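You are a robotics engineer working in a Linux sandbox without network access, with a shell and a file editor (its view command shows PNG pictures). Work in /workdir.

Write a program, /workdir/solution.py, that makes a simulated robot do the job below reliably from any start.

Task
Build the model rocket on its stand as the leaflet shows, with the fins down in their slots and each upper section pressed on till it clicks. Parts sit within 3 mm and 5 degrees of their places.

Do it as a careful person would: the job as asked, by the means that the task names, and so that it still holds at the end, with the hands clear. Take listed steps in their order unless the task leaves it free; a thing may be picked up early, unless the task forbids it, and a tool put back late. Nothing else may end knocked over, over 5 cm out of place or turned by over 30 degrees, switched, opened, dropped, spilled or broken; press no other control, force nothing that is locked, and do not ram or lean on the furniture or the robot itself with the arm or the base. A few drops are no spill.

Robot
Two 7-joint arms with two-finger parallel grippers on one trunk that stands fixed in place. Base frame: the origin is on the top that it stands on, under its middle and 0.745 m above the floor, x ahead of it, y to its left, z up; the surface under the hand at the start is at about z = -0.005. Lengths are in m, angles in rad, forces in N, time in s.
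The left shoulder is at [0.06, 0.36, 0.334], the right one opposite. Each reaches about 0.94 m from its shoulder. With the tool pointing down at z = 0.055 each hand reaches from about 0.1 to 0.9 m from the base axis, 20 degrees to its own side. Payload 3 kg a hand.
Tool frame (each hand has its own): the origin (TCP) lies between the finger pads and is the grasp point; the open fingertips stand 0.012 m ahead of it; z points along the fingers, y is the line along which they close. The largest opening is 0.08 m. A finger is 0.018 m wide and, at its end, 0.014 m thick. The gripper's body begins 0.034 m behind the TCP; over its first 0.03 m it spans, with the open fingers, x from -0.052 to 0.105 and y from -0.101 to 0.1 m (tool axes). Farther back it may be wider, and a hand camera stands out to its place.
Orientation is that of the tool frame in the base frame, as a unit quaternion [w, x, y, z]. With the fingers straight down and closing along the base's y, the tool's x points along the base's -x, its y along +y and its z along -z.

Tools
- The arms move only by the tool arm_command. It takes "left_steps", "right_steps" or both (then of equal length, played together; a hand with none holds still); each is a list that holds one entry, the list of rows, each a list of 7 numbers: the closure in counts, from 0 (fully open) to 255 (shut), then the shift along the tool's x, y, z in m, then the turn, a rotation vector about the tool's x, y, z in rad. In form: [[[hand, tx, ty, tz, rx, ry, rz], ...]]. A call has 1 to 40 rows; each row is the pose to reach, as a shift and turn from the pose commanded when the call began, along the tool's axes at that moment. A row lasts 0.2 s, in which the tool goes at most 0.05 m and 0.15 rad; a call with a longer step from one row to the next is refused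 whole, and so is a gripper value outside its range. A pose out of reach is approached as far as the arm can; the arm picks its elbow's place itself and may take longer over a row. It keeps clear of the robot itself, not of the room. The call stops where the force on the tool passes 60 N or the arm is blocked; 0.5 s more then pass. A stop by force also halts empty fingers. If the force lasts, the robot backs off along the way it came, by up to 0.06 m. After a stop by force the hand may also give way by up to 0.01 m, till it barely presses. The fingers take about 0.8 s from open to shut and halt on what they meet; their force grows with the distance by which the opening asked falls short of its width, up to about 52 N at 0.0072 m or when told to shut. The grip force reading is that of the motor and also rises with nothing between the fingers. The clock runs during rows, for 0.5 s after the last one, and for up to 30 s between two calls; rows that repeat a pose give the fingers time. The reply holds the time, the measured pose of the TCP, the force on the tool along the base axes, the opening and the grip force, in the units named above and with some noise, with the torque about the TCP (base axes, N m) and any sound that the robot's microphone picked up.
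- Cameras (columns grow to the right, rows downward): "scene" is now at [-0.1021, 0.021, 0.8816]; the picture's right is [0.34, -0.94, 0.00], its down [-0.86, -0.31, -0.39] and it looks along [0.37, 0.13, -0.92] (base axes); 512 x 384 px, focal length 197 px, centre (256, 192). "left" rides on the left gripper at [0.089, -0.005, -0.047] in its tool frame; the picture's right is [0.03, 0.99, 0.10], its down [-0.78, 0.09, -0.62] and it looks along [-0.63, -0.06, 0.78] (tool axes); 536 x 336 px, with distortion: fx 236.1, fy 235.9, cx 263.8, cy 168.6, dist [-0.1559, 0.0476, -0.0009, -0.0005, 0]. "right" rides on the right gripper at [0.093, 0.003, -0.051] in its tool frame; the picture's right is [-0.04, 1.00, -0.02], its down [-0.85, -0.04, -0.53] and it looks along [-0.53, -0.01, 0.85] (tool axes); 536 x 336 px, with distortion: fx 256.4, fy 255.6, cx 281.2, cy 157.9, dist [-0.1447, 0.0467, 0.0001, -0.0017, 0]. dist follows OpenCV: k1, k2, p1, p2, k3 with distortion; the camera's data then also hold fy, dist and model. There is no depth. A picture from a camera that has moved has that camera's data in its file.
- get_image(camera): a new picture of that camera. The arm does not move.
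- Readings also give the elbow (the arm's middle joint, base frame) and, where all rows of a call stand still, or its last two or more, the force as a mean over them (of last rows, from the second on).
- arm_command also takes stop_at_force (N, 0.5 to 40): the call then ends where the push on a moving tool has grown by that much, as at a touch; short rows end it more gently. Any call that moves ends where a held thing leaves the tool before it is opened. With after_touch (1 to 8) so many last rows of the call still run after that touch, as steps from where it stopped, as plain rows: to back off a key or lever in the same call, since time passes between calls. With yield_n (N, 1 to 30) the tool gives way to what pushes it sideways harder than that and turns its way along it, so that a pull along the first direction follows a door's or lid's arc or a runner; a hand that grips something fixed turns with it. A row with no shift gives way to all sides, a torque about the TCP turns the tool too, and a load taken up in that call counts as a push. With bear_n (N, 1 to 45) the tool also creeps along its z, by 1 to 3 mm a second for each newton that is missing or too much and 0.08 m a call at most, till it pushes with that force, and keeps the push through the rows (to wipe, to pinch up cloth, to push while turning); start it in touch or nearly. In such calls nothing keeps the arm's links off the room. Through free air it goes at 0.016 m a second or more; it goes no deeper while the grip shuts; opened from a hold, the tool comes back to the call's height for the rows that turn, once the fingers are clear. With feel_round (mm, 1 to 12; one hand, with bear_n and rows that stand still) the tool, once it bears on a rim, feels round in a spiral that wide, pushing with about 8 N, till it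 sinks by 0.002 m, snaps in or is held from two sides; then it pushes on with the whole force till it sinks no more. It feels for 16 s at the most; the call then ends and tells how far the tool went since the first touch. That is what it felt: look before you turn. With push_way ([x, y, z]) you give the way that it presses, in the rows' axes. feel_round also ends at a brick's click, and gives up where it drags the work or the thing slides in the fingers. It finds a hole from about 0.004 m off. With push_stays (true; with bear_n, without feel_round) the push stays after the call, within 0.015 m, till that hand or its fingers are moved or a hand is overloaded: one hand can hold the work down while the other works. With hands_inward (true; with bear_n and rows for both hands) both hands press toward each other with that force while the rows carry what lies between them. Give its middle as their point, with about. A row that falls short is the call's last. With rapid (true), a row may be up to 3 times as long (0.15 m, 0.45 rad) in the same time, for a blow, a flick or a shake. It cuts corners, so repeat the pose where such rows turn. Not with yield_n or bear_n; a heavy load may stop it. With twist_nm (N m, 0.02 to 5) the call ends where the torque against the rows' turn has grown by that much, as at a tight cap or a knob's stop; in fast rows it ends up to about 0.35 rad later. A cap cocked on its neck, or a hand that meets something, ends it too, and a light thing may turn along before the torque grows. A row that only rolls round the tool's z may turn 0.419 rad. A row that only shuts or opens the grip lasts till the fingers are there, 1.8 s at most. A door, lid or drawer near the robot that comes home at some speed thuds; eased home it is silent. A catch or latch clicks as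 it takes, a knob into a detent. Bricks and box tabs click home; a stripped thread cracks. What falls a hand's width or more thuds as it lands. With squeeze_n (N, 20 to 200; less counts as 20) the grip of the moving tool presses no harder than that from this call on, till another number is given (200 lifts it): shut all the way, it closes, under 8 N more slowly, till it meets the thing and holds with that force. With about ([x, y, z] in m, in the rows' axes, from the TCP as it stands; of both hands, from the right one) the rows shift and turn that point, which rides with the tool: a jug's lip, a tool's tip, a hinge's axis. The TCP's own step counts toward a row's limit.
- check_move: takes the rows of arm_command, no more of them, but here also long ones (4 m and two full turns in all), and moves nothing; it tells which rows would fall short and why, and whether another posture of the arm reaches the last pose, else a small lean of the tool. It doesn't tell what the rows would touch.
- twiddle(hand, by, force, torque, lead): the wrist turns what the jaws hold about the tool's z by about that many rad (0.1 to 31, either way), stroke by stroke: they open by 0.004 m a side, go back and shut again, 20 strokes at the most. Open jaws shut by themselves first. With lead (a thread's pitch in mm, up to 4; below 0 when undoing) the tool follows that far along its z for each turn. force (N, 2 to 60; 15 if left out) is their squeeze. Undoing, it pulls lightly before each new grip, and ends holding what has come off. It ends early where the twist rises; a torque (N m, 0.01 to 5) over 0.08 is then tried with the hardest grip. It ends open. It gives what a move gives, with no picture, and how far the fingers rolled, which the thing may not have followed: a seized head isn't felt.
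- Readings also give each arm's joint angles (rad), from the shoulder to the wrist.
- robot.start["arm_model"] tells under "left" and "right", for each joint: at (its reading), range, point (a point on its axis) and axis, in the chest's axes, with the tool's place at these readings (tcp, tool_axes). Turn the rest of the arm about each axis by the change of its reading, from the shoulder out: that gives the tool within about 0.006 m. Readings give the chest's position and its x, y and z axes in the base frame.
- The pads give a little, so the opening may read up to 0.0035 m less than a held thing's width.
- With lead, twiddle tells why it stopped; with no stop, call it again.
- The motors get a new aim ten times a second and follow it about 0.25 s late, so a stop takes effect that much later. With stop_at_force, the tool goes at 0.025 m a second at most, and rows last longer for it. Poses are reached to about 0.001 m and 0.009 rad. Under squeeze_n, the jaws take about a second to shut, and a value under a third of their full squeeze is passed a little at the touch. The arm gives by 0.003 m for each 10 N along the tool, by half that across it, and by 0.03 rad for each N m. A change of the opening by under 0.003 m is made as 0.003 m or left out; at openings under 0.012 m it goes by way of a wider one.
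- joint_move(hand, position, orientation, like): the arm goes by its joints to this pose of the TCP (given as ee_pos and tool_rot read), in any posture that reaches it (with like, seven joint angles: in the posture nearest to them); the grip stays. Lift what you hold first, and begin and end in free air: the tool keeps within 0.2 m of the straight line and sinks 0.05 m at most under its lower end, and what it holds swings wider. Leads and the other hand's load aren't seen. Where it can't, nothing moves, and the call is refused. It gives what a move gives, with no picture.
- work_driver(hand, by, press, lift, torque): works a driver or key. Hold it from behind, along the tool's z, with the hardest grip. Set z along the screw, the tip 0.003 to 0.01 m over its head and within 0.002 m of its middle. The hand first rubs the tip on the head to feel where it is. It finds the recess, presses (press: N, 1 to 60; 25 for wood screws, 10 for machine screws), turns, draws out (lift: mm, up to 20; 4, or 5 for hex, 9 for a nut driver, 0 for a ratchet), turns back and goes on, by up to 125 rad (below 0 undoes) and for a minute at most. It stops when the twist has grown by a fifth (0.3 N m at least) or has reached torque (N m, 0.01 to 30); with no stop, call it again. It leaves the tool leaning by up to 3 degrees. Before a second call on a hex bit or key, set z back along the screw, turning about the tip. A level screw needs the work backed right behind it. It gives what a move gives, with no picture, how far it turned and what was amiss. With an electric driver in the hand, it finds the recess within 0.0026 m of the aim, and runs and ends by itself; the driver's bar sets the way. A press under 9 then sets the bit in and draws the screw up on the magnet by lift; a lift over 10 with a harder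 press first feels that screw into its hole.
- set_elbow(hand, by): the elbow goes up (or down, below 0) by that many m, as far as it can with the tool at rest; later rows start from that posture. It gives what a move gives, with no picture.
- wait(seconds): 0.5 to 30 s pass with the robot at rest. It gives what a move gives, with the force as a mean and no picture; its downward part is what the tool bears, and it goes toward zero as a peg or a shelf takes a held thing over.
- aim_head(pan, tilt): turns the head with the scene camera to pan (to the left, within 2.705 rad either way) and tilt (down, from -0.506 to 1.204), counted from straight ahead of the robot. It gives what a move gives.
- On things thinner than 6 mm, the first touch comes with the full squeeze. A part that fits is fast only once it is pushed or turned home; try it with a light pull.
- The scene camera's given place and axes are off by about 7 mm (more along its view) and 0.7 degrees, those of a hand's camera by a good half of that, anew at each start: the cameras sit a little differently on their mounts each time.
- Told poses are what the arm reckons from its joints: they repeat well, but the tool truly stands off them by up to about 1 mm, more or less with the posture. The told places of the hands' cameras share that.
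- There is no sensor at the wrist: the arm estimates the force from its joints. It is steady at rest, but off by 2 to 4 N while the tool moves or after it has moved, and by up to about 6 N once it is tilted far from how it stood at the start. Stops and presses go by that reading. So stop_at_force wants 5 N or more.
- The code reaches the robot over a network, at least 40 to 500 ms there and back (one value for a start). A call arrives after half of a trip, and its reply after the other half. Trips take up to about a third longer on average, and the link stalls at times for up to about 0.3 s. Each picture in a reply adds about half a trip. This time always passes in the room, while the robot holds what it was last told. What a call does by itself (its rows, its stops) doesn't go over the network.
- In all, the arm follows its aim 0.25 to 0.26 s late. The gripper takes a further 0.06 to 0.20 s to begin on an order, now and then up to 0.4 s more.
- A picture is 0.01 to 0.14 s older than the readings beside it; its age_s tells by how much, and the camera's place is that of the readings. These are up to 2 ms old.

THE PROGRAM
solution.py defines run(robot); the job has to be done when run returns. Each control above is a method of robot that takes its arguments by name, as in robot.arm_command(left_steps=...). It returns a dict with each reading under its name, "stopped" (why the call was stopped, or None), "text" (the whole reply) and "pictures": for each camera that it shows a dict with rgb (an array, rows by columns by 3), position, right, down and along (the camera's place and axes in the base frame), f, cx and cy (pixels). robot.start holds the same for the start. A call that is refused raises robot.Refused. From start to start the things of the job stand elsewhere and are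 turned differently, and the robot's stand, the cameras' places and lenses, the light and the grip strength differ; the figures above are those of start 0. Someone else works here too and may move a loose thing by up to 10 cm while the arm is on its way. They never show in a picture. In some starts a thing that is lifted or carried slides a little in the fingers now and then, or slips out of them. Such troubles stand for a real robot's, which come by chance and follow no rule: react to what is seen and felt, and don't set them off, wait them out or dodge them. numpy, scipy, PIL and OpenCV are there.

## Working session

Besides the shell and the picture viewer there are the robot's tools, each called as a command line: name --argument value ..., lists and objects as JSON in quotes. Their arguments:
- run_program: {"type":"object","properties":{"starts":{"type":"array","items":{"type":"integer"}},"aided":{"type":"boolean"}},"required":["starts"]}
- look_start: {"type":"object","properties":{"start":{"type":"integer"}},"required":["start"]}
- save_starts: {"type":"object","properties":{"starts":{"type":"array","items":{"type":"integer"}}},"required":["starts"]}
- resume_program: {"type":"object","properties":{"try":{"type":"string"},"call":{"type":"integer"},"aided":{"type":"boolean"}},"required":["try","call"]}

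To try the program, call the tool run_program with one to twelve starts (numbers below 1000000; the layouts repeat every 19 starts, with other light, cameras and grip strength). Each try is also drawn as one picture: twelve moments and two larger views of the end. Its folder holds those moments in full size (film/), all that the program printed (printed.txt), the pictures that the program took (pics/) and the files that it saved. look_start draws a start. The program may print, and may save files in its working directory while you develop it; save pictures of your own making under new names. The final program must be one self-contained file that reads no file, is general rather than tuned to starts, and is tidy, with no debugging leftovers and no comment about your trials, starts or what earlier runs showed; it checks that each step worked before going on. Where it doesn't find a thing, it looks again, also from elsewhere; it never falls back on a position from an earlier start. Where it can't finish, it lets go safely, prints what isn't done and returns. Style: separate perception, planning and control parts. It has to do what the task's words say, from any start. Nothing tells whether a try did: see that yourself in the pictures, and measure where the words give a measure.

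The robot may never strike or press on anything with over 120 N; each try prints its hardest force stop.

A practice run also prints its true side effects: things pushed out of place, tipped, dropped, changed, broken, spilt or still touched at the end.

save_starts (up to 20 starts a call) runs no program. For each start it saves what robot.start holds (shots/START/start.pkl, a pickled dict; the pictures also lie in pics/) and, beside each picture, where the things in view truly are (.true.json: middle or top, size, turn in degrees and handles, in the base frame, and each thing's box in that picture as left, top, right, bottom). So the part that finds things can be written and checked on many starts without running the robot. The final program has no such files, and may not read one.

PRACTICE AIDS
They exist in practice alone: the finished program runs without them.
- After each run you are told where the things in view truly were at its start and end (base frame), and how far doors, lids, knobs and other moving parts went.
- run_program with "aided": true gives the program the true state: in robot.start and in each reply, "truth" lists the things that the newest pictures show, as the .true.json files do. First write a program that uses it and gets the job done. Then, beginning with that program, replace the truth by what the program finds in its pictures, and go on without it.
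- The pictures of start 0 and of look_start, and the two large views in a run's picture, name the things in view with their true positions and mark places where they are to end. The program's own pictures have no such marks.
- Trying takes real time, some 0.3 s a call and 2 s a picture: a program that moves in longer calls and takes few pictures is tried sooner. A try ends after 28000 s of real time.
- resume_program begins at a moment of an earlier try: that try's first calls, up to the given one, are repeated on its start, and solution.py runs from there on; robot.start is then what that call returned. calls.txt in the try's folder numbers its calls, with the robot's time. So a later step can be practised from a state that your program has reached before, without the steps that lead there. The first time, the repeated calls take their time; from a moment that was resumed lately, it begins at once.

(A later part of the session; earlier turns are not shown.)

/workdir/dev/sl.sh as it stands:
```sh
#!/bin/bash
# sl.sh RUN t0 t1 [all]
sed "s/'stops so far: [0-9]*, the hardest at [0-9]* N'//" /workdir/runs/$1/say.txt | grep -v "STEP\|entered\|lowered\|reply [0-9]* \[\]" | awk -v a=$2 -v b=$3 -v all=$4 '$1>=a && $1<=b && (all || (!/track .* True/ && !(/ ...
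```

```bash
cd /workdir && W=170 dev/sl.sh 029_start47 385 470 all | uniq -c | head -30; echo; W=200 dev/sl.sh 029_start46 700 800 all
```

```text
      1  389.7 in_hand 48 body tube  [-0.5, 0.0, 0.3] [0.0, 0.2, -0.0] clar 1.25 w 0.0386
      1  394.7 in_hand 49 body tube  [-0.6, 0.0, 0.3] [-0.0, 0.0, 0.0] clar 1.25 w 0.0386
      1  394.7 track 50 stand True [0.2, 0.2, -0.3] [-0.1, 0.1, 0.0] clar 1.09 pts [90]
      1  397.8 in_hand 51 body tube  [-0.6, 0.0, 0.3] [-0.0, -0.2, 0.0] clar 1.31 w 0.0386
      1  397.8 track 52 stand True [-0.2, -0.3, 0.1] [-0.3, 0.1, 1.4] clar 1.19 pts [90, 85]
      1  404.4    stop {'speed': 0.01, 'stop_at_force': 8} [-0.1, -0.2, 9.8] [ 1.4 -6.3  5.3]
      1  407.5    stop {'speed': 0.006, 'stop_at_force': 20} [-0.1, 0.2, 11.6] [ 1.5 -5.1  6.3]
      1  410.1    reply 278 ['heard: snap']
      1  411.2    stop {'speed': 0.006, 'stop_at_force': 32} [0.4, -0.2, 14.6] [-0.3 -4.1  5.8]
      1  418.9 track 53 stand True [0.3, -0.2, 0.1] [0.6, -0.1, -0.6] clar 1.41 pts [221]
      1  418.9 on_rocket 54 body tube ('like 1.21', [0.3, -0.1, 0.9])
      1  418.9 --- reach call 285 payload bay right lean -95 hold 0.9 cost 2.4 
      1  420.9 >>> Trying again: the right arm finds no way.
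      1  420.9 --- reach call 286 payload bay right lean -95 hold 0.9 cost 6.4 
      1  420.9 >>> Trying again: the right arm finds no way.
      1  420.9 --- reach call 286 payload bay right lean 95 hold 3.5 cost 7.7 
      1  420.9 >>> Trying again: the right arm finds no way.
      1  420.9 --- reach call 286 payload bay right lean -95 hold 0.9 cost 11.4 
      1  420.9 >>> Trying again: the right arm finds no way.
      1  420.9 --- reach call 286 payload bay right lean 95 hold 3.5 cost 12.7 
      1  420.9 >>> Trying again: the right arm finds no way.
      1  420.9 --- reach call 286 payload bay right lean -95 hold 2.4 cost 16.1 
      1  420.9 >>> Trying again: the right arm finds no way.
      1  420.9 --- reach call 286 payload bay right lean 95 hold 3.5 cost 17.7 
      1  420.9 >>> Trying again: the right arm finds no way.
      1  420.9 --- reach call 286 payload bay right lean -95 hold 0.9 cost 20.8 
      1  420.9 >>> Trying again: the right arm finds no way.
      1  420.9 --- reach call 286 payload bay right lean 95 hold 5.0 cost 22.4 
      1  420.9 >>> Trying again: the right arm finds no way.
      1  420.9 --- reach call 286 payload bay right lean -95 hold 2.4 cost 25.6 

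 703.1 in_hand 85 payload bay SLID [0.4, 0.2, -1.3] [-0.0, -2.1, 0.1] clar 1.14 w 0.0408
 703.1 track 86 stand True [-0.0, 0.1, 0.1] [-0.0, 0.0, -0.0] clar 0.82 pts [78, 83]
 709.2    reply 470 ['heard: snap']
 710.5    stop {'speed': 0.01, 'stop_at_force': 8} [-0.5, 0.3, 11.7] [ 0.2  3.5 -0.3]
 713.3    stop {'speed': 0.01, 'stop_at_force': 10} [-0.2, 0.4, 11.7] [1.5 1.9 0.7]
 716.1    stop {'speed': 0.01, 'stop_at_force': 12} [0.0, 0.5, 11.6] [ 1.1  2.2 -0.6]
 729.9 track 87 stand True [0.0, -0.3, 1.9] [0.2, -0.1, 0.4] clar 1.37 pts [207]
 729.9 on_rocket 88 payload bay ('like 1.46', [-0.2, -0.2, 0.6])
 729.9 --- reach call 486 nose cone right lean -82 hold 0.3 cost 0.7 
 740.4 track 89 nose cone True [-0.5, -0.5, 1.3] [0.0, 0.0, 0.2] clar 1.09 pts [236]
 744.7 track 90 nose cone True [0.1, 0.2, 0.6] [-0.0, -0.2, -0.0] clar 1.06 pts [236, 227]
 751.4    reply 501 ['stopped in row 3 (right hand): the held thing left the tool; the commanded pose is now the measured one']
 752.7 >>> Trying again: nose cone has slipped out of the fingers.
 753.8    reply 503 ['stopped (right hand): the held thing left the tool; the commanded pose is now the measured one']
 753.8 >>> Trying another viewpoint: the right arm was stopped on its way.
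 774.6 survey 91 3 {'nose cone': [0.377, 0.071, 0.014]} missing []
 774.6 --- reach call 519 nose cone right lean -82 hold 0.3 cost 0.5 
 788.9 track 92 nose cone True [-0.3, 0.2, 0.0] [-0.0, -0.2, -0.2] clar 1.08 pts [234]
 796.9 track 93 nose cone True [0.1, -0.0, 0.2] [-0.0, -0.3, -0.1] clar 1.09 pts [235, 228]
```

```bash
cd /workdir && cat src/40_kin.py src/42_space.py
```

```text
# ======================================================================================
# PLANNING: arm kinematics
# ======================================================================================

class Kinematics:
    """One seven-joint arm. Angles q are Denavit-Hartenberg angles, not the readings."""

    UPPER, FORE, ELBOW, WRIST, TOOL = 0.316, 0.384, 0.0825, 0.088, 0.207

    def __init__(self, start, side):
        model = start["arm_model"][side]
        self.mirror = mirror = -1 if side == "left" else 1
        self.sign = np.array([mirror, 1, mirror, -1, mirror, -1, mirror])
        self.zero = np.array([0, 0, 0, 0, 0, np.pi, mirror * np.pi / 4])
        ends = self.from_reading(np.array(model["range"]).T)
        self.low, self.high = ends.min(0), ends.max(0)
        self.shoulder = np.add(start["chest position"], model["point"][0])
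        half = np.pi / 2
        table = [(0, 0, 0), (0, 0, -half), (0, self.UPPER, half), (self.ELBOW, 0, half),
                 (-self.ELBOW, self.FORE, -half), (0, 0, half), (self.WRIST, 0, half)]
        self.links = [turn("x", twist) @ shift(a, 0, d) for a, d, twist in table]
        self.links[0] = shift(self.shoulder)
        self.flange = shift(0, 0, self.TOOL) @ turn("z", np.pi - self.zero[6])

    def from_reading(self, reading):
        return np.asarray(reading) * self.sign + self.zero

    def to_reading(self, q):
        return (q - self.zero) * self.sign

    def frames(self, q):
        """Poses of the seven links and of the tool: shape (..., 8, 4, 4)."""
        turns = turn("z", q)
        T, out = np.eye(4), []
        for i, link in enumerate(self.links):
            T = T @ link @ turns[..., i, :, :]
            out.append(T)
        return np.stack(out + [T @ self.flange], -3)

    def tool(self, q):
        return self.frames(q)[..., 7, :, :]

    def slack(self, q):
        """How far the joint nearest to its end still is from it."""
        return np.minimum(q - self.low, self.high - q).min(-1)

    def jacobian(self, frames):
        axes = frames[..., :7, :3, 2]
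        levers = frames[..., 7:, :3, 3] - frames[..., :7, :3, 3]
        return np.swapaxes(np.concatenate([np.cross(axes, levers), axes], -1), -1, -2)

    def postures(self, tools, count=40, slack=0.05):
        """Postures that reach the stacked tool poses, and the pose's index for each."""
        last = np.linspace(self.low[6] + slack, self.high[6] - slack, count + 2)[1:-1]
        T6 = (tools @ inv(self.flange))[:, None] @ inv(self.links[6] @ turn("z", last))
        index = np.repeat(np.arange(len(tools)), count)
        q7 = np.tile(last, len(tools))
        T6 = T6.reshape(-1, 4, 4)
        v = np.einsum("nji,nj->ni", T6[:, :3, :3], self.shoulder - T6[:, :3, 3])
        upper, fore = np.hypot(self.UPPER, self.ELBOW), np.hypot(self.FORE, self.ELBOW)
        cosine = (upper ** 2 + fore ** 2 - norm(v) ** 2) / (2 * upper * fore)
        q4 = (np.arccos(np.clip(cosine, -1, 1)) + np.arctan2(self.FORE, self.ELBOW)
              + np.arctan2(self.UPPER, self.ELBOW) - 2 * np.pi)
        wx = self.ELBOW - self.ELBOW * np.cos(q4) - self.UPPER * np.sin(q4)
        wz = -self.FORE + self.ELBOW * np.sin(q4) - self.UPPER * np.cos(q4)
        sine = wz / np.maximum(norm(v[:, :2]), 1e-9)
        ok = (abs(cosine) < 1) & (abs(sine) < 1) & (q4 > self.low[3] + slack)
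        T6, v, q4, q7, wx, sine, index = (a[ok] for a in (T6, v, q4, q7, wx, sine, index))
        found = []
        for total in (np.arcsin(sine), np.pi - np.arcsin(sine)):
            q6 = (total - np.arctan2(v[:, 1], v[:, 0])) % (2 * np.pi)
            ux = v[:, 0] * np.cos(q6) - v[:, 1] * np.sin(q6)
            q5 = wrap(np.arctan2(0, wx) - np.arctan2(-v[:, 2], ux))
            R = T6 @ inv(self.links[3] @ turn("z", q4) @ self.links[4] @ turn("z", q5)
                         @ self.links[5] @ turn("z", q6))
            for s in (1, -1):
                q1 = np.arctan2(s * R[:, 1, 2], s * R[:, 0, 2])
                q2 = s * np.arccos(np.clip(R[:, 2, 2], -1, 1))
                q3 = np.arctan2(s * R[:, 2, 1], -s * R[:, 2, 0])
                found.append(np.stack([q1, q2, q3, q4, q5, q6, q7], 1))
        q, index = np.concatenate(found), np.tile(index, 4)
        ok = self.slack(q) > slack
        return q[ok], index[ok]

    def follow(self, q, tools, rounds=2):
        """Postures that reach nearby tool poses with the least joint motion."""
        for _ in range(rounds):
            frames = self.frames(q)
            T, J = frames[..., 7, :, :], self.jacobian(frames)
            spin = np.cross(T[..., :3, :3], tools[..., :3, :3], axis=-2).sum(-1) / 2
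            error = np.concatenate([tools[..., :3, 3] - T[..., :3, 3], spin], -1)
            Jt = np.swapaxes(J, -1, -2)
            q = q + (Jt @ np.linalg.solve(J @ Jt + 1e-5 * np.eye(6), error[..., None]))[..., 0]
        return q


# ======================================================================================
# PLANNING: free space and ways through it
# ======================================================================================

def beads(first, last, radius, count):
    """Balls (x, y, z, radius) in a row."""
    return np.c_[np.linspace(first, last, count), np.full(count, radius)]


LINK_BALLS = [np.vstack(rows) for rows in (
    (beads((0, -.075, 0), (0, -.03, 0), .058, 2), beads((0, -.03, -.06), (0, 0, -.17), .058, 3)),
    (beads((0, 0, .03), (0, 0, .075), .058, 2), beads((0, -.06, .03), (0, -.17, 0), .058, 3)),
    (beads((0, 0, -.1), (.02, .02, -.05), .057, 2), beads((.083, .02, 0), (.083, .06, 0), .054, 2)),
    (beads((0, 0, .02), (0, 0, .06), .054, 2), beads((-.06, .05, .02), (-.083, .1, 0), .057, 2)),
    (beads((0, 0, -.22), (0, .04, -.17), .055, 2), beads((0, .07, -.13), (0, .09, -.06), .035, 3),
     beads((0, .05, 0), (0, .08, 0), .05, 2)),
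    ((0, 0, 0, .052), beads((.088, .035, 0), (.088, -.01, 0), .05, 2)),
    ((0, 0, .075, .047), (.03, .03, .082, .03), (.052, .052, .085, .026)))]
LINK_OF_BALL = np.concatenate([np.full(len(b), i) for i, b in enumerate(LINK_BALLS)])
HAND_BALLS = np.vstack(
    [beads((x, -.093, -.044), (x, .093, -.044), .011, 16) for x in (-.009, .009)]
    + [beads((0, -.082, z), (0, .082, z), .025, 7) for z in (-.06, -.082)]
    + [beads((-.045, y, -.057), (-.045, y, -.074), .013, 2) for y in (-.007, .007)]
    + [beads((.035, 0, -.092), (.07, 0, -.077), .012, 3), (.097, 0, -.063, .025)])


def link_balls(kin):
    """The links of that arm, each in its own frame: the left arm mirrors the right."""
    flips = ([1, kin.mirror, 1, 1], [1, 1, kin.mirror, 1])
    return [balls * flips[i % 2] for i, balls in enumerate(LINK_BALLS)]


def hand_balls(opening):
    """The gripper with its camera and fingers, in the tool frame."""
    finger = np.vstack(
        [beads((x, .007, .0055), (x, .007, -.002), .0068, 2) for x in (-.003, .003)]
        + [beads((x, .002, .0105), (x, .012, .0105), .002, 2) for x in (-.0075, .0075)]
        + [beads((0, .013, -.011), (0, .018, -.028), .0105, 3)])
    finger[:, 1] += opening / 2
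    return np.vstack([HAND_BALLS, finger, finger * [1, -1, 1, 1]])


def carry(T, balls):
    """Middles of the balls for each of the stacked poses."""
    return balls[:, :3] @ np.swapaxes(T[..., :3, :3], -1, -2) + T[..., None, :3, 3]


class Solid:
    """A prism with rounded upright edges: a box, a cylinder or something between."""

    def __init__(self, T, half, radius=0.0, margin=0.0):
        self.to_local, self.middle = inv(T), T[:3, 3]
        self.half, self.radius, self.margin = np.array(half, float), radius, margin
        self.extent = abs(T[:3, :3]) @ (self.half + [radius, radius, 0]) + margin

    def distance(self, points):
        p = abs(apply(self.to_local, points)) - self.half
        side = norm(np.maximum(p[:, :2], 0)) + np.minimum(p[:, :2].max(1), 0) - self.radius
        outside = np.hypot(np.maximum(side, 0), np.maximum(p[:, 2], 0))
        return outside + np.minimum(np.maximum(side, p[:, 2]), 0) - self.margin


class Hull:
    """The convex hull of some points. Off its edges it seems a little nearer than it is."""

    def __init__(self, T, points, margin):
        self.to_local, low, high = inv(T), points.min(0), points.max(0)
        self.planes = np.vstack([np.unique(ConvexHull(points).equations.round(9), axis=0),
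                                 np.c_[np.eye(3), -high], np.c_[-np.eye(3), low]]) - [0, 0, 0, margin]
        self.middle, self.extent = apply(T, (low + high) / 2), abs(T[:3, :3]) @ (high - low) / 2 + margin

    def distance(self, points):
        return (apply(self.to_local, points) @ self.planes[:, :3].T + self.planes[:, 3]).max(1)


@functools.lru_cache(maxsize=200)
def solids_of(thing):
    """The room that a thing takes, with a margin for what is not known of it."""
    shape = thing.kind.shape
    if isinstance(shape, Assembly):
        return [solid for member in thing.members for solid in solids_of(member)]
    if isinstance(shape, Blocks):
        margin = {FIN: 0.0, HOLDER: 0.0, LEAFLET: 0.008}.get(thing.kind, 0.004)
        return [Hull(thing.pose, np.vstack(faces) * thing.size, margin) for faces in shape.prisms]
    steps = [(shape.radius, 0.0)]
    for radius, height in shape.side[:-1]:
        if radius < steps[-1][0] - 2.5 * MM:
            steps.append((radius, height))
    steps = np.array(steps + [(0, shape.height)]) * thing.size
    return [Solid(thing.pose @ shift(0, 0, (z + top) / 2), (0, 0, (top - z) / 2), radius)
            for (radius, z), (_, top) in zip(steps, steps[1:])]


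def load_balls(part):
    """Three balls that hold a part."""
    corners = part.kind.shape.corners
    sides = np.ptp(corners, axis=0) * part.size
    step = part.pose[:3, sides.argmax()] * sides.max() / 3
    return beads(part.middle - step, part.middle + step, np.hypot(np.median(sides) / 2, sides.max() / 6), 3)


def trunk_solids(shoulders):
    """The camera mast and the feet of the arms, with the room that the robot keeps from them."""
    solids = [Solid(shift(0, 0, .015), (0, 0, .035), .052, .002),
              Solid(shift(-.04, 0, .075), (.105, .027, .025)),
              Solid(frame((-.16, 0, .75), (1, 0, 0), (-.085, 0, .475)), (.005, 0, .42), .02),
              Solid(shift(-.13, 0, .92), (.06, .08, .06), 0, .02)]
    for x, y, _ in shoulders:
        solids += [Solid(shift(x - .045, y, .02), (.06, .035, .02), .05, .026),
                   Solid(shift(x - .02, y, .07), (.02, 0, .075), .06, .031),
                   Solid(shift(x, y, .22), (0, 0, .08), 0, .104),
                   Solid(shift(x - .03, y, -.004), (.13, .097, .005))]
    return solids


class Space:
    """Clearances of one arm, with the given balls for its hand and load, from all that stands still.

    The yard is the part of the table where the kit lies; elsewhere the hand keeps high.
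    The tool also keeps behind the planes of the fence."""

    RANGE = 0.04        # larger clearances are all the same
    LINK_ROOM = 0.015   # the links need that much more than the hand: the elbow may stray
    CRUISE = 0.34       # a height of the tool above all that stands on the table

    def __init__(self, kin, solids, other_arm, floor, yard, hand):
        self.kin, self.solids, self.other_arm = kin, solids, other_arm
        self.floor, self.yard, self.hand, self.fence = floor, yard, hand, np.zeros((0, 4))
        self.links = link_balls(kin)
        self.link_radii = np.concatenate(self.links)[:, 3]

    def ball_clearance(self, middles, radii, table=True):
        points = middles.reshape(-1, 3)
        gap = points[:, 2] - (self.floor if table else -np.inf)
        if len(points):
            reach = radii.max() + self.RANGE
            x, y, z = np.ascontiguousarray(points.T)
            low, high = points.min(0), points.max(0)

            def within(a, b):
                if (a > high).any() or (b < low).any():
                    return []
                return np.flatnonzero((z < b[2]) & (z > a[2]) & (x > a[0]) & (x < b[0])
                                      & (y > a[1]) & (y < b[1]))

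            for solid in self.solids:
                near = within(solid.middle - solid.extent - reach, solid.middle + solid.extent + reach)
                if len(near):
                    gap[near] = np.minimum(gap[near], solid.distance(points[near]))
            for balls in self.other_arm:
                near = within((balls[:, :3] - balls[:, 3:]).min(0) - reach,
                              (balls[:, :3] + balls[:, 3:]).max(0) + reach)
                if len(near):
                    apart = cdist(points[near], balls[:, :3]) - balls[:, 3]
                    gap[near] = np.minimum(gap[near], apart.min(1))
        return (gap.reshape(middles.shape[:-1]) - radii).min(-1, initial=self.RANGE)

    def hand_clearance(self, tools, table=True):
        return self.ball_clearance(carry(tools, self.hand), self.hand[:, 3], table)

    def table_clearance(self, tools):
        return (carry(tools, self.hand)[..., 2] - self.hand[:, 3]).min(-1) - self.floor

    def headroom(self, tools):
        """How far the tool is within the fence and above its lowest height, which rises outside the yard."""
        tcp = tools[..., :3, 3]
        outside = norm(tcp[..., :2] - np.clip(tcp[..., :2], *self.yard))
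        within = -(tools[..., 3] @ self.fence.T).max(-1, initial=-1)
        return np.minimum(within, tcp[..., 2] - np.minimum(2 * (outside - 0.1), self.CRUISE))

    def link_clearance(self, q, frames=None):
        frames = self.kin.frames(q) if frames is None else frames
        middles = np.concatenate([carry(frames[:, i], b) for i, b in enumerate(self.links)], 1)
        free, upper = LINK_OF_BALL >= 2, LINK_OF_BALL < 2
        wrist = np.arange(len(free)) >= np.flatnonzero(LINK_OF_BALL == 4)[3]
        gap = self.ball_clearance(middles[:, free], self.link_radii[free] + self.LINK_ROOM)
        big = self.hand[self.hand[:, 3] > 0.012]
        outer = np.concatenate([middles[:, wrist], carry(frames[:, 7], big), frames[:, 7:, :3, 3]], 1)
        radii = np.r_[self.link_radii[wrist], big[:, 3], 0.05]
        apart = norm(outer[:, :, None] - middles[:, None, upper])
        own = (apart - radii[:, None] - self.link_radii[upper]).min((1, 2), initial=1)
        return np.minimum(gap, own - 0.032)

    def clearance(self, q):
        frames = self.kin.frames(q)
        tools = frames[:, 7]
        return np.min([self.link_clearance(q, frames), self.hand_clearance(tools), self.headroom(tools)], 0)

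    def run(self, q, tools, room, slack):
        """The postures in which the arm follows the tool poses from q on, while it has that room and slack."""
        postures = np.array(list(itertools.accumulate(tools, self.kin.follow, initial=q))[1:])
        there = abs(self.kin.tool(postures) - tools).max((1, 2)) < 0.002
        return postures[:np.cumprod(there & (self.clearance(postures) > room) & (self.kin.slack(postures) > slack)).sum()]


def arm_obstacle(kin, q, opening=None):
    """A resting arm as groups of balls with some room round them; given its opening, the hand is just itself."""
    fingers = beads((0, -.045, -.01), (0, .045, -.01), .025, 3)
    groups = link_balls(kin) + [np.vstack([HAND_BALLS[HAND_BALLS[:, 3] > 0.012], fingers])]
    groups = [balls + [0, 0, 0, 0.02] for balls in groups]
    if opening is not None:
        groups[-1] = hand_balls(opening)
    placed = [np.c_[carry(T, balls), balls[:, 3]] for T, balls in zip(kin.frames(q), groups)]
    return [np.vstack(placed[:2]), np.vstack(placed[2:5]), np.vstack(placed[5:])]


class Router:
    """Finds a way in joint space: straight if possible, else by two random trees."""

    ROOM = 0.025

    def __init__(self, space, start, goal, seed):
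        self.space, self.ends = space, np.array([start, goal])
        self.end_room = space.clearance(self.ends) - 0.003
        self.random = np.random.default_rng(seed)

    def free_part(self, a, b):
        """The share of the straight move from a to b that is free."""
        count = int(norm(b - a) / 0.05) + 1
        q = np.linspace(a, b, count + 1)[1:]
        need = (self.end_room + 0.04 * norm(q[:, None] - self.ends)).min(1)
        blocked = np.flatnonzero(self.space.clearance(q) < np.minimum(need, self.ROOM))
        return blocked[0] / count if len(blocked) else 1.0

    def grow(self, tree, target, limit):
        nodes, parents = tree
        nearest = int(norm(np.array(nodes) - target).argmin())
        share = min(1.0, limit / max(norm(target - nodes[nearest]), 1e-9))
        step = (target - nodes[nearest]) * share
        part = self.free_part(nodes[nearest], nodes[nearest] + step)
        if part > 0:
            nodes.append(nodes[nearest] + step * (1 if part == 1 else 0.8 * part))
            parents.append(nearest)
        return part

    def find(self, tries=400):
        if self.free_part(*self.ends) == 1:
            return list(self.ends)
        kin = self.space.kin
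        trees = [([q], [-1]) for q in self.ends]
        for attempt in range(tries):
            middle = self.ends[0] + (self.ends[1] - self.ends[0]) * self.random.random()
            target = middle + self.random.normal(size=7) * min(1.2, 0.3 + attempt / 100)
            target = np.clip(target, kin.low + 0.15, kin.high - 0.15)
            first, second = trees[attempt % 2], trees[1 - attempt % 2]
            if self.grow(first, target, 1.2) > 0 and self.grow(second, first[0][-1], 99) == 1:
                halves = []
                for nodes, parents in trees:
                    chain = [len(nodes) - 1]
                    while parents[chain[-1]] >= 0:
                        chain.append(parents[chain[-1]])
                    halves.append([nodes[i] for i in chain])
                return self.shorten(halves[0][::-1] + halves[1][1:])
        return None

    def shorten(self, way):
        for _ in range(3):
            i = 1
            while i < len(way) - 1:
                before, after = way[i - 1], way[i + 1]
                if self.free_part(before, after) == 1:
                    del way[i]
                    continue
                drawn_in = 0.7 * way[i] + 0.15 * (before + after)
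                if self.free_part(before, drawn_in) == 1 and self.free_part(drawn_in, after) == 1:
                    way[i] = drawn_in
                i += 1
        return way


def hops(kin, a, b, longest):
    """Splits a joint move so that the robot has no reason to take another way than the straight."""
    track = kin.tool(np.linspace(a, b, 21))[:, :3, 3]
    stray = cdist(track, np.linspace(track[0], track[-1], 21)).min(1).max()
    sag = min(track[0, 2], track[-1, 2]) - track[:, 2].min()
    if stray < 0.13 and sag < 0.025 and abs(b - a).max() < longest:
        return [b]
    return hops(kin, a, (a + b) / 2, longest) + hops(kin, (a + b) / 2, b, longest)
```

```bash
cd /workdir && export OMP_NUM_THREADS=1 OPENBLAS_NUM_THREADS=1 && grep -c . runs/029_start47/say.txt; grep "reach call 286" runs/029_start47/say.txt | awk '{print $8}' | sort | uniq -c; tail -5 runs/029_start47/say.txt; tail -8 runs/029_start47/calls.txt | cut -c1-200; cat src/44_plan.py
```

```text
168
     25 right
 420.9 >>> Trying again: the right arm finds no way.
 420.9 === STEP call 286 payload bay
 420.9 --- reach call 286 payload bay right lean -95 hold 2.4 cost 63.2 
 420.9 >>> Trying again: the right arm finds no way.
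 420.9 >>> Not done: payload bay, nose cone not fitted, as the payload bay could not be fitted.
282 416.6 s joint_move
283 417.8 s arm_command
284 418.9 s wait
285 419.1 s get_image
286 420.9 s arm_command
287 453.9 s joint_move
288 456.3 s joint_move
289 458.8 s joint_move
# ======================================================================================
# PLANNING: how to hold a part, where to take it from and where to leave it
# ======================================================================================

TICK = np.radians(10)
ROUND = turn("z", np.arange(36) * TICK)
FINGERTIP = 0.012   # the fingertips stand that far ahead of the tool's origin
STAND_OFF = 0.075   # the open hand comes and goes that far along its fingers
HOVER = 0.04        # a held part comes and goes that far above where it is free

# Where the left hand's camera looks over the table from, at which spot, and its roll.
SURVEY = (((0.5, 0.12, 0.58), (0.48, 0.1), 0), ((0.3, 0.04, 0.48), (0.22, 0.08), -1.57),
          ((0.42, 0.35, 0.58), (0.47, 0.3), 0.6), ((0.36, 0.6, 0.55), (0.36, 0.55), 0))


@dataclasses.dataclass(eq=False)
class Hold:
    """The tool's pose in the frame of a part, the part's width there and the opening to use."""

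    pose: np.ndarray
    width: float
    opening: float
    cost: float = 0.0
    by_edges: bool = False


@dataclasses.dataclass(eq=False)
class Berth:
    """Poses in which a part may be left, each with a cost, and from how far above it comes."""

    poses: np.ndarray
    costs: np.ndarray = 0.0
    rise: float = HOVER


@dataclasses.dataclass(eq=False)
class Station:
    """A hand holds a part at that pose; its postures at the stand-off and at the hover."""

    side: str
    hold: Hold
    part: np.ndarray
    back: np.ndarray
    high: np.ndarray
    cost: float = 0.0

    @property
    def tool(self):
        return self.part @ self.hold.pose


# For each kind: the best lean of the fingers from the part's downward axis in degrees, and places
# for the middle of the pads as (x, z, width) in mm, the best first.
GRIPS = {CAN: (0, [(0, 38, 42), (0, 24, 42)]),
         FIN: (8, [(24, 26, 4.1), (30, 21, 4.1)]),
         TUBE: (-65, [(0, 46, 42), (0, 26, 42), (0, 64, 42)]),
         BAY: (-65, [(0, 13, 42), (0, 50, 32)]),
         CONE: (-72, [(0, 14, 32), (0, 33, 31)])}


@functools.lru_cache(maxsize=20)
def holds(kind, size):
    """The ways to hold a part, the best first."""
    best_lean, places = GRIPS[kind]
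    body, found = solids_of(Thing(kind, np.eye(4), size)), []
    # How the tool lies at the pads' place: as usual; else the other way round, or by the fingertips.
    manners = [(shift(0, 0, -3 * MM), 0),
               (shift(0, 0, -3 * MM) @ turn("z", np.pi), 2.5) if kind is FIN else (shift(0, 0, -7.5 * MM), 1.5)]
    for (rank, (x, z, width)), change, (manner, extra) in itertools.product(
            enumerate(places), range(-180, 180, 10), manners):
        T = shift(mm([x, 0, z]) * size) @ turn("y", np.radians(180 + best_lean + change)) @ manner
        if all((solid.distance(carry(T, HAND_BALLS)) > HAND_BALLS[:, 3] + 2 * MM).all() for solid in body):
            foot_hidden = best_lean + change > 30
            cost, width = 0.7 * rank + min(abs(change) / 35, 2) + extra + 1.5 * foot_hidden, width * MM * size
            found += [Hold(T, width, width + 0.022, cost), Hold(T, width, width + 0.011, cost + 0.8)]
    return sorted(found, key=lambda hold: hold.cost)


@functools.lru_cache(maxsize=2)
def edge_holds(size):
    """The ways to hold a fin that lies flat, by two of its edges, that leave its faces to the other hand."""
    found = []
    for rest, (place, width, across, rank), side, lean in itertools.product(
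            FIN.rests[1:], (((5, 0, 20), 40, 0, 0), ((25.3, 0, 8), 50.7, 2, 1)), (1, -1), (0, .3, -.3, .6, -.6)):
        fin = at_rest(FIN, rest, size)
        lowest = frame(-UP, side * fin.pose[:3, across], (*fin.place(*place)[:2, 3], 0.0045))
        T = inv(fin.pose) @ lowest @ turn("y", lean) @ shift(0.008 * np.sign(lean), 0, -FINGERTIP)
        for room, extra in ((0.018, 0), (0.008, 0.8)):
            hold = Hold(T, width * MM * size, width * MM * size + room, rank + 2 * abs(lean) + extra, True)
            found += [dataclasses.replace(hold, cost=hold.cost + second.cost)
                      for second in second_holds(hold, size, 0.008)[:1]]
    return found


def second_holds(first, size, gap):
    """The holds on a fin, the best first, that keep the gap from the hand that has the first one."""
    return [second for second in holds(FIN, size)[:40] if hands_apart(first, second) > gap]


def pushing_holds(part):
    """The ways to push a part down: as it is carried or, far better, with the fingertips on a round part's top."""
    found = holds(part.kind, part.size)[:30]
    if part.kind is not FIN:
        radius, height = part.kind.shape.side[-1] * part.size
        leans = np.array((0, 0.12, 1.45, np.pi / 2) + (() if part.kind is CONE else (0.6, 0.9)))
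        found += [Hold(shift(0, 0, height + 0.017) @ turn("y", np.pi + lean) @ shift(0, 0, -3 * MM), 0.0,
                       max(0.0, 2 * radius - 0.018), abs(lean) + 3 * abs(np.sin(2 * lean)) - 12)
                  for lean in np.union1d(leans, -leans)]
    return found


def turning_holds(size):
    """The ways to hold the fin can by its spigot, with the lowest corners of the pads just over the fins."""
    return [Hold(shift(0, 0, (50 * size + 9 * np.cos(lean) + 9 * abs(np.sin(lean))) * MM) @ turn("y", np.pi + lean)
                 @ shift(0, 0, -3 * MM), 0.036 * size, 0.036 * size + 0.018, abs(lean))
            for lean in (0, -0.3, 0.3, -0.6, 0.6, -0.9)]


def end_holds(part):
    """The ways to hold a round part by its two ends, if the fingers open that wide."""
    length = np.ptp(part.kind.shape.corners[:, 2]) * part.size
    return [Hold(frame((1, 0, 0), (0, side, 0), (-0.007, 0, length / 2)), length, min(length + 0.02, 0.08))
            for side in (1, -1) if part.kind is not FIN and length < 0.074]


def hands_apart(first, second):
    """The gap between two open hands that have those holds on one part."""
    a, b = (np.c_[carry(hold.pose, hand_balls(hold.opening)), hand_balls(0)[:, 3]] for hold in (first, second))
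    return (cdist(a[:, :3], b[:, :3]) - a[:, 3:] - b[:, 3]).min()


def spin_in(part, hold):
    """How a part that is given in the tool frame is turned about its own axis against the hold."""
    return np.eye(4) if part.kind is FIN else inv(aligned(part.pose, inv(hold.pose))) @ part.pose


def between_pads(part, hold):
    """A part that is given in the tool frame, as it lies once the pads have centred it."""
    spin = spin_in(part, hold)
    slip = to_step(part.pose @ inv(spin) @ hold.pose) * [1, 0, 1, 0, 1, 0]
    return part.at(from_step(slip) @ inv(hold.pose) @ spin)


def spins(part):
    """The turns of a part about its axis, in degrees, that make no difference to a hand."""
    if part.kind is FIN:
        return np.zeros(1)
    if part.stands_round:
        return np.arange(0, 360, 10)
    downward = np.degrees(bearing(-part.pose[2]))
    return downward + np.add.outer([0, 180], np.arange(-20, 21, 5)).ravel()


def same_poses(part):
    return part.pose @ turn("z", np.radians(spins(part)))


def touch_points(part, way):
    """Where fingertips can move a fallen part along the way: on a flat fin, behind a part, or on one that rolls."""
    if part.kind is FIN and abs(part.pose[2, 1]) > 0.7:
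        return [part.place(x, 0, z)[:3, 3] + UP * 0.007 for x, z in ((20, 16), (14, 29), (37, 9), (14, 6))]
    ahead, extents = unit(way), part.corners - part.middle
    behind = part.middle + ahead * ((extents @ ahead).min() - 0.025) - UP * 0.004
    on_top = part.middle - ahead * 0.007 + UP * (extents[:, 2].max() + 0.003)
    rolls = part.kind is not FIN and not part.stands_round and abs(ahead @ part.pose[:3, 2]) < 0.3
    return [behind, on_top] if rolls else [behind]


def shortfall(value, wanted):
    return np.maximum(0, 1 - value / wanted) ** 2


def cheapest(stations):
    return min(filter(None, stations), key=lambda station: station.cost, default=None)


class Planner:
    """Chooses holds, postures and viewpoints for the scene as it is known."""

    AWKWARD = 3.0   # a fin that costs that much more than at the best is worth turning the can for

    def __init__(self, scene, kins):
        self.scene, self.kins = scene, kins
        self.failures = []     # stations at which something went wrong
        self.dead_spots = []   # places from which no hand could take the part
        self.trunk = trunk_solids([kin.shoulder for kin in kins.values()])

    def start_afresh(self):
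        self.failures, self.dead_spots = [], []

    def parking(self, side):
        mirror = self.kins[side].mirror
        return np.array([-1.5 * mirror, -0.25, 0, -1.9, 0, 1.65, 0.78 * mirror])

    def space(self, side, opening, without=None, load=None, other_arm=None):
        """The arm's free space; load is a part in the tool frame. By default the other arm is parked."""
        scene, mate = self.scene, other(side)
        things = [thing for name, thing in scene.things.items() if name != without]
        things += [thing for name, thing in scene.lost.items() if name == STAND.name]
        solids = sum((solids_of(thing) for thing in things + scene.leaflets + scene.clutter), self.trunk)
        other_arm = other_arm or arm_obstacle(self.kins[mate], self.parking(mate))
        hand = np.vstack([hand_balls(opening)] + ([load_balls(load)] if load else []))
        return Space(self.kins[side], solids, other_arm, scene.floor, scene.yard, hand)

    def wary(self, space):
        """That space, less the room that the rocket may take if somebody shifts it."""
        rocket, space = {**self.scene.lost, **self.scene.things}.get(STAND.name), copy.copy(space)
        if rocket:
            space.solids = space.solids + [Solid(rocket.pose, (0, 0, np.ptp(rocket.corners[:, 2])), 0.12)]
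        return space

    def over_table(self, points, margin, top):
        """The planes round the room up to that height over what is known to be table, and over the points."""
        scene = self.scene
        ground = np.vstack([points] + [thing.middle for thing in scene.others() + list(scene.lost.values())]) * [1, 1, 0]
        posts = np.vstack(box((-margin, margin), (-margin, margin), (-1, top)))
        return ConvexHull((np.maximum(ground, [0.07, -9, 0])[:, None] + posts).reshape(-1, 3)).equations

    def fenced(self, space, ends):
        """That space for a load on its way between two postures: low, and over the table."""
        space, tcps = copy.copy(space), space.kin.tool(ends)[:, :3, 3]
        space.fence = self.over_table(tcps, 0.05, tcps[:, 2].max() + 0.12)
        return space

    def survey_postures(self, side, mount):
        """For each shot of the survey, the postures that take it."""
        kin, flip = self.kins[side], -self.kins[side].mirror
        for eye, target, roll in SURVEY[::flip]:
            eye, target = np.array([eye, (*target, 0)]) * [1, flip, 1]
            camera = frame(target - eye, heading(flip * roll + np.pi / 2), eye)
            yield kin.postures((camera @ inv(mount))[None], 60, 0.15)[0]

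    def lookouts(self, side, mount, target, distance, suits, loaded):
        """Postures from which the hand's camera sees the target past any load, along a way that suits."""
        cameras, aside = [], turn("y", [-0.45, 0.45] if loaded else [0])
        for slope, angle in itertools.product((0.75, 1.0, 1.25), np.arange(12) * np.pi / 6):
            way = heading(angle) * np.cos(slope) + UP * np.sin(slope)
            eye = target + way * distance
            if suits(way) and self.scene.open_to(target, eye):
                cameras.append(frame(-way, heading(angle - np.pi / 2), eye) @ aside)
        return self.kins[side].postures(np.reshape(cameras, (-1, 4, 4)) @ inv(mount), 24, 0.25)[0]

    def stations(self, side, name, hold, poses, rise, other_arm=None, near=None):
        """For each pose of the part, the cost to take or leave it there, and the two postures for that."""
        kin, space = self.kins[side], self.space(side, hold.opening, name, other_arm=other_arm)
        costs, postures = np.full(len(poses), np.inf), np.zeros((len(poses), 2, 7))
        height = space.table_clearance(poses @ hold.pose)
        chosen = np.flatnonzero(height > 1.2 * MM)
        tools = poses[chosen] @ hold.pose
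        legs = np.array([[tools @ shift(0, 0, -STAND_OFF * share), raised(tools, rise * share)]
                         for share in (0, 0.3, 0.6, 1)])
        room = space.hand_clearance(legs, table=False).min((0, 1))
        free = room > 1.5 * MM
        if not free.any():
            return costs, postures
        q, index = kin.postures(tools[free], 28 if len(poses) > 12 else 50, 0.12)
        index = np.flatnonzero(free)[index]
        ends = kin.follow(np.array([q, q]), legs[-1][:, index], 3)
        slack = np.minimum(kin.slack(q), kin.slack(ends).min(0))
        sweep = (norm(ends - q) / [[STAND_OFF], [rise]]).max(0)
        cost = (4 * shortfall(slack, 0.6) + 0.15 * np.maximum(sweep - 3, 0) + 2 * shortfall(room[index], 0.012)
                + shortfall(height[chosen[index]], 0.005) + 0.05 * np.sum(q[:, [2, 4]] ** 2, 1))
        cost += 0 if near is None else 0.4 * norm(q - near)
        order = [i for i in np.lexsort((cost, index)) if slack[i] > 0.1 and sweep[i] < 11]
        order = [i for n, i in enumerate(order) if n < 10 or index[order[n - 10]] != index[i]]
        gaps = space.link_clearance(np.vstack([q[order], *ends[:, order]])).reshape(3, -1).min(0)
        for i, gap in zip(order, gaps):
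            total, j = cost[i] + 2 * shortfall(gap, 0.03), chosen[index[i]]
            if gap > 0 and total < costs[j]:
                costs[j], postures[j] = total, ends[:, i]
        return costs, postures

    def taking(self, side, name, hold):
        return self.stations(side, name, hold, same_poses(self.scene.things[name]), HOVER + 0.02)

    def leaving(self, side, name, hold, berth):
        return self.stations(side, name, hold, berth.poses, berth.rise)

    def berth(self, kind):
        """The places in the rocket for a part of that kind."""
        joint, seats = JOINTS[kind], self.scene.seats(kind)
        poses, costs = seats if kind is FIN else shift(seats[0, :3, 3]) @ ROUND, 0.0
        if kind is CAN:
            costs = np.tile(self.slot_costs(poses).reshape(3, -1).sum(0), 3)
        return Berth(poses, costs - np.min(costs), HOVER + joint.depth * MM + 0.04 * joint.clicks)

    def slot_costs(self, can_poses):
        """For poses of the can, how much harder than at the best it is to bring a fin to its first slot."""
        size, joint = self.scene.size, JOINTS[FIN]
        seats = can_poses @ shift(mm(joint.seat) * size)
        fins = [name for name in self.scene.loose(FIN) if name in self.scene.things]
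        costs = np.full(len(seats), 20.0)
        for hold, side in itertools.product(holds(FIN, size)[:20], SIDES):
            base = hold.cost + min([self.taking(side, name, hold)[0][0] for name in fins] + [6])
            worth = costs > base + 0.7
            if worth.any():
                later = self.stations(side, STAND.name, hold, seats[worth], HOVER + joint.depth * MM)[0]
                costs[worth] = np.minimum(costs[worth], base + later)
        costs -= costs.min()
        return np.minimum(costs, self.AWKWARD + 0.15 * (costs - self.AWKWARD))

    def can_turn(self):
        """A station at the fitted can and an angle to turn it by, if every free slot is awkward; else None."""
        can = self.scene.base(FIN)
        costs = self.slot_costs(can.pose @ ROUND)
        slots = [round(bearing(can.local(seat[:3, 3])) / TICK) for seat in self.scene.seats(FIN)]
        costs = np.array([np.roll(costs, -slot) for slot in slots])
        angles = wrap(np.arange(len(ROUND)) * TICK)
        angle = angles[(2 * costs.min(0) + costs.sum(0) + 0.5 * abs(angles)).argmin()]
        if costs[:, 0].min() < self.AWKWARD or not angle:
            return None
        strokes = dict(stroke for hold, side in itertools.product(turning_holds(can.size), SIDES)
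                       for stroke in self.strokes(side, hold, can.pose @ ROUND, angle))
        return (cheapest(strokes), strokes[cheapest(strokes)]) if strokes else None

    def strokes(self, side, hold, poses, angle):
        """The best stations from which the hand can turn the can, each with how much of the angle it gets through."""
        costs, postures = self.stations(side, None, hold, poses, HOVER)
        angles = np.linspace(0, angle, round(abs(angle) / TICK) + 1)
        for i in np.flatnonzero(costs < min(costs.min() + 3, 99)):
            tools = poses[i] @ turn("z", angles) @ hold.pose
            count = len(self.space(side, hold.opening).run(postures[i, 1], tools, 2 * MM, 0.15))
            if count > 1:
                cost = hold.cost + costs[i] + 4 * abs(angle - angles[count - 1]) + self.dislike(side, tools[0])
                yield Station(side, hold, poses[i], *postures[i], cost), angles[count - 1]

    def pick(self, name, berth):
        """The station to take the part from so that it can be left in the berth, or None."""
        part, best, best_cost = self.scene.things[name], None, np.inf
        for hold, side in itertools.product(holds(part.kind, part.size), SIDES):
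            base = hold.cost + self.penalty(side, hold)
            if base + 0.3 > best_cost:
                continue
            costs, postures = self.taking(side, name, hold)
            if base + costs.min() < best_cost:
                later = self.leaving(side, name, hold, berth)[0]
                costs = base + costs + [(later + np.roll(berth.costs, round(spin / 10))).min()
                                        for spin in spins(part)]
                i = costs.argmin()
                if costs[i] < best_cost:
                    best, best_cost = Station(side, hold, same_poses(part)[i], *postures[i], costs[i]), costs[i]
        return best

    def penalty(self, side, hold):
        """What a choice costs for being like those that have failed."""
        return sum(1 + 3 * np.exp(-norm(to_step(inv(hold.pose) @ failed.hold.pose) * np.repeat([50, 2], 3)))
                   for failed in self.failures if failed.side == side)

    def place(self, side, name, hold, berth, near=None):
        """The station to leave a part in the berth with that hold, if possible near that posture; or None."""
        costs, postures = self.stations(side, name, hold, berth.poses, berth.rise, near=near)
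        costs = costs + berth.costs + hold.cost + [self.dislike(side, T @ hold.pose) for T in berth.poses]
        i = costs.argmin()
        return Station(side, hold, berth.poses[i], *postures[i], costs[i]) if np.isfinite(costs[i]) else None

    def dislike(self, side, tool):
        """What a tool pose costs for being near those that have failed."""
        return sum(6 * np.exp(-norm(to_step(inv(tool) @ failed.tool) * np.repeat([20, 2], 3)))
                   for failed in self.failures if failed.side == side)

    def visit(self, name, choice):
        """The station at the part, where it is, with one of the holds; or None."""
        berth = Berth(same_poses(self.scene.things[name]))
        return cheapest(self.place(side, name, hold, berth) for hold, side in itertools.product(choice, SIDES))

    def exchange(self, side, name, hold, berth):
        """Stations in mid-air at which the hand gives its fin to the other, which is to bring it to the berth."""
        mate, kin = other(side), self.kins[side]
        turns = Rotation.create_group("I").as_matrix()
        poses = np.array([pose(R, (x, 0, 0.4)) for R in turns for x in (0.33, 0.45)])
        costs, postures = self.stations(side, name, hold, poses, HOVER)
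        seconds = second_holds(hold, self.scene.size, 0.006)
        for second in sorted(seconds[:16], key=lambda second: second.cost + self.penalty(mate, second)
                             + min(self.leaving(mate, name, second, berth)[0].min(), 8)):
            totals = costs + self.stations(mate, name, second, poses, HOVER)[0]
            for i in np.argsort(totals)[:min(5, np.isfinite(totals).sum())]:
                giver = arm_obstacle(kin, kin.follow(postures[i, 1], poses[i] @ hold.pose), hold.width)
                cost, ends = self.stations(mate, name, second, poses[i:i + 1], 0.001, giver)
                if np.isfinite(cost[0]):
                    return Station(side, hold, poses[i], *postures[i]), Station(mate, second, poses[i], *ends[0])
        return None

    def openness(self, name, points):
        """How good places for the part the points are: with room all round and near the middle of the yard."""
        scene, points = self.scene, points * [1, 1, 0] + UP * (self.scene.floor + 0.02)
        solids = self.space("left", 0, name).solids
        low, high = (np.min([solid.distance(points + UP * up) for solid in solids], 0) for up in (0, 0.08))
        beyond = (np.c_[points, np.ones(len(points))] @ self.over_table(points[:0], 0.03, 1).T).max(1).clip(0)
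        return np.minimum(low, 0.08) + np.minimum(high, 0.13) - 0.15 * norm(points[:, :2] - scene.yard.mean(0)) - 3 * beyond

    def table_poses(self, name, parts, near):
        """Poses like those of the parts just over a few free places; those in one row are the same to a hand."""
        scene = self.scene
        grid = level_grid(scene.yard + [[-0.08], [0.08]], scene.floor + 0.003, 0.02).reshape(-1, 3)
        grid = grid[self.space("left", 0, name).ball_clearance(grid[:, None] + UP * 0.02, np.array([0.06]), False) > 0]
        spots = thin_out(grid, self.openness(name, grid) - 0.1 * norm(grid - near), 0.1)[:4]
        poses = [shift(spot) @ yaw @ shift(-part.middle * [1, 1, 0]) @ part.pose
                 for part in parts for spot in spots for yaw in ROUND[::3]]
        return np.reshape(poses, (-1, 1, 4, 4)) @ (ROUND[:1] if name in FINS else ROUND[::18])

    def refuge(self, name, part, hold, near):
        """A berth on the table for a held part: at rest if possible, else under fingers that point down."""
        hanging = part.at(turn("y", np.pi) @ part.pose @ inv(spin_in(part, hold)))
        hanging = hanging.at(raised(hanging.pose, max(FINGERTIP, -hanging.corners[:, 2].min())))
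        resting = [at_rest(part.kind, rest, part.size) for rest in part.kind.rests]
        poses = self.table_poses(name, resting + [hanging], near).reshape(-1, 4, 4)
        return Berth(poses, np.repeat([0] * len(resting) + [20], len(poses) // (len(resting) + 1)))

    def stopover(self, name, rest, berth):
        """A berth on the table where the part can be left in that rest, and brought on to the given one; or None."""
        part = self.scene.things[name]
        poses = self.table_poses(name, [at_rest(part.kind, rest, part.size)], part.middle)
        costs, limit = np.full((2, len(poses)), np.inf), np.inf
        for hold, side in itertools.product(holds(part.kind, part.size), SIDES):
            if hold.cost > limit or not len(poses):
                break
            ends = np.array([self.taking(side, name, hold)[0].min() + self.penalty(side, hold),
                             self.leaving(side, name, hold, berth)[0].min()]) + hold.cost
            if (ends < np.median(costs, 1)).any():
                there = self.leaving(side, name, hold, Berth(poses.reshape(-1, 4, 4)))[0]
                costs = np.minimum(costs, ends[:, None] + there.reshape(len(poses), -1).min(1))
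                if np.isfinite(costs.sum(0).min()):
                    limit = min(limit, hold.cost + 0.7)
        return Berth(poses[costs.sum(0).argmin()]) if np.isfinite(limit) else None

    def ways_out(self, name):
        """Short level ways along which the part can move without pushing anything else, the best first."""
        part, space = self.scene.things[name], self.space("left", 0, name)
        ways = np.vstack([length * ROUND[::2, :3, 0] for length in (0.04, 0.08, 0.13)])
        swept = part.corners + (np.linspace(0, 1, 14)[:, None, None] * ways)[:, :, None]
        gaps = space.ball_clearance(swept, np.zeros(len(part.corners)), False)
        ways = ways[gaps.min(0) > np.minimum(gaps[0], 0) - 0.003]
        stale = np.exp(-(cdist(part.middle + ways, self.dead_spots) / 0.04) ** 2).sum(1)
        return ways[np.argsort(0.1 * stale - self.openness(name, part.middle + ways))]

    def nudge(self, name):
        """A station from which a hand can tow or push a fallen part toward the open, and its way; or None."""
        part = self.scene.things[name]
        self.dead_spots.append(part.middle)
        towing = self.steepest(name, end_holds(part), part.pose @ ROUND)
        pointing = functools.lru_cache(maxsize=None)(self.pointing)
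        for way in self.ways_out(name):
            pushing = (station for tips in touch_points(part, way) for station in pointing(tuple(tips)))
            for station in itertools.chain(towing, pushing):
                tools = [station.tool] + between(station.tool, shift(way) @ station.tool, 0.01, 1)
                space = self.space(station.side, station.hold.opening, name)
                if len(space.run(station.back, tools, MM, 0.1)) == len(tools):
                    return station, way
        return None

    def pointing(self, tips):
        """Stations at which the tips of shut fingers are at that point."""
        leans = np.vstack([turn("y", np.pi + np.arange(-3, 4) * 0.35), turn("x", np.pi + np.array([-0.3, 0.3]))])
        poses = shift(tips) @ (ROUND[::2, None] @ leans).reshape(-1, 4, 4)
        return self.steepest(None, [Hold(shift(0, 0, -FINGERTIP), 0.0, 0.0)], poses)

    def steepest(self, name, choice, poses):
        """The best stations with one of the holds at one of the poses; the steeper the fingers, the better."""
        found = []
        for hold, side in itertools.product(choice, SIDES):
            costs, postures = self.stations(side, name, hold, poses, MM)
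            costs += [self.dislike(side, tool) + 5 * (1 + tool[2, 2]) for tool in poses @ hold.pose]
            found += [Station(side, hold, poses[i], *postures[i], costs[i]) for i in np.flatnonzero(costs < np.inf)]
        return sorted(found, key=lambda station: station.cost)[:20]
```

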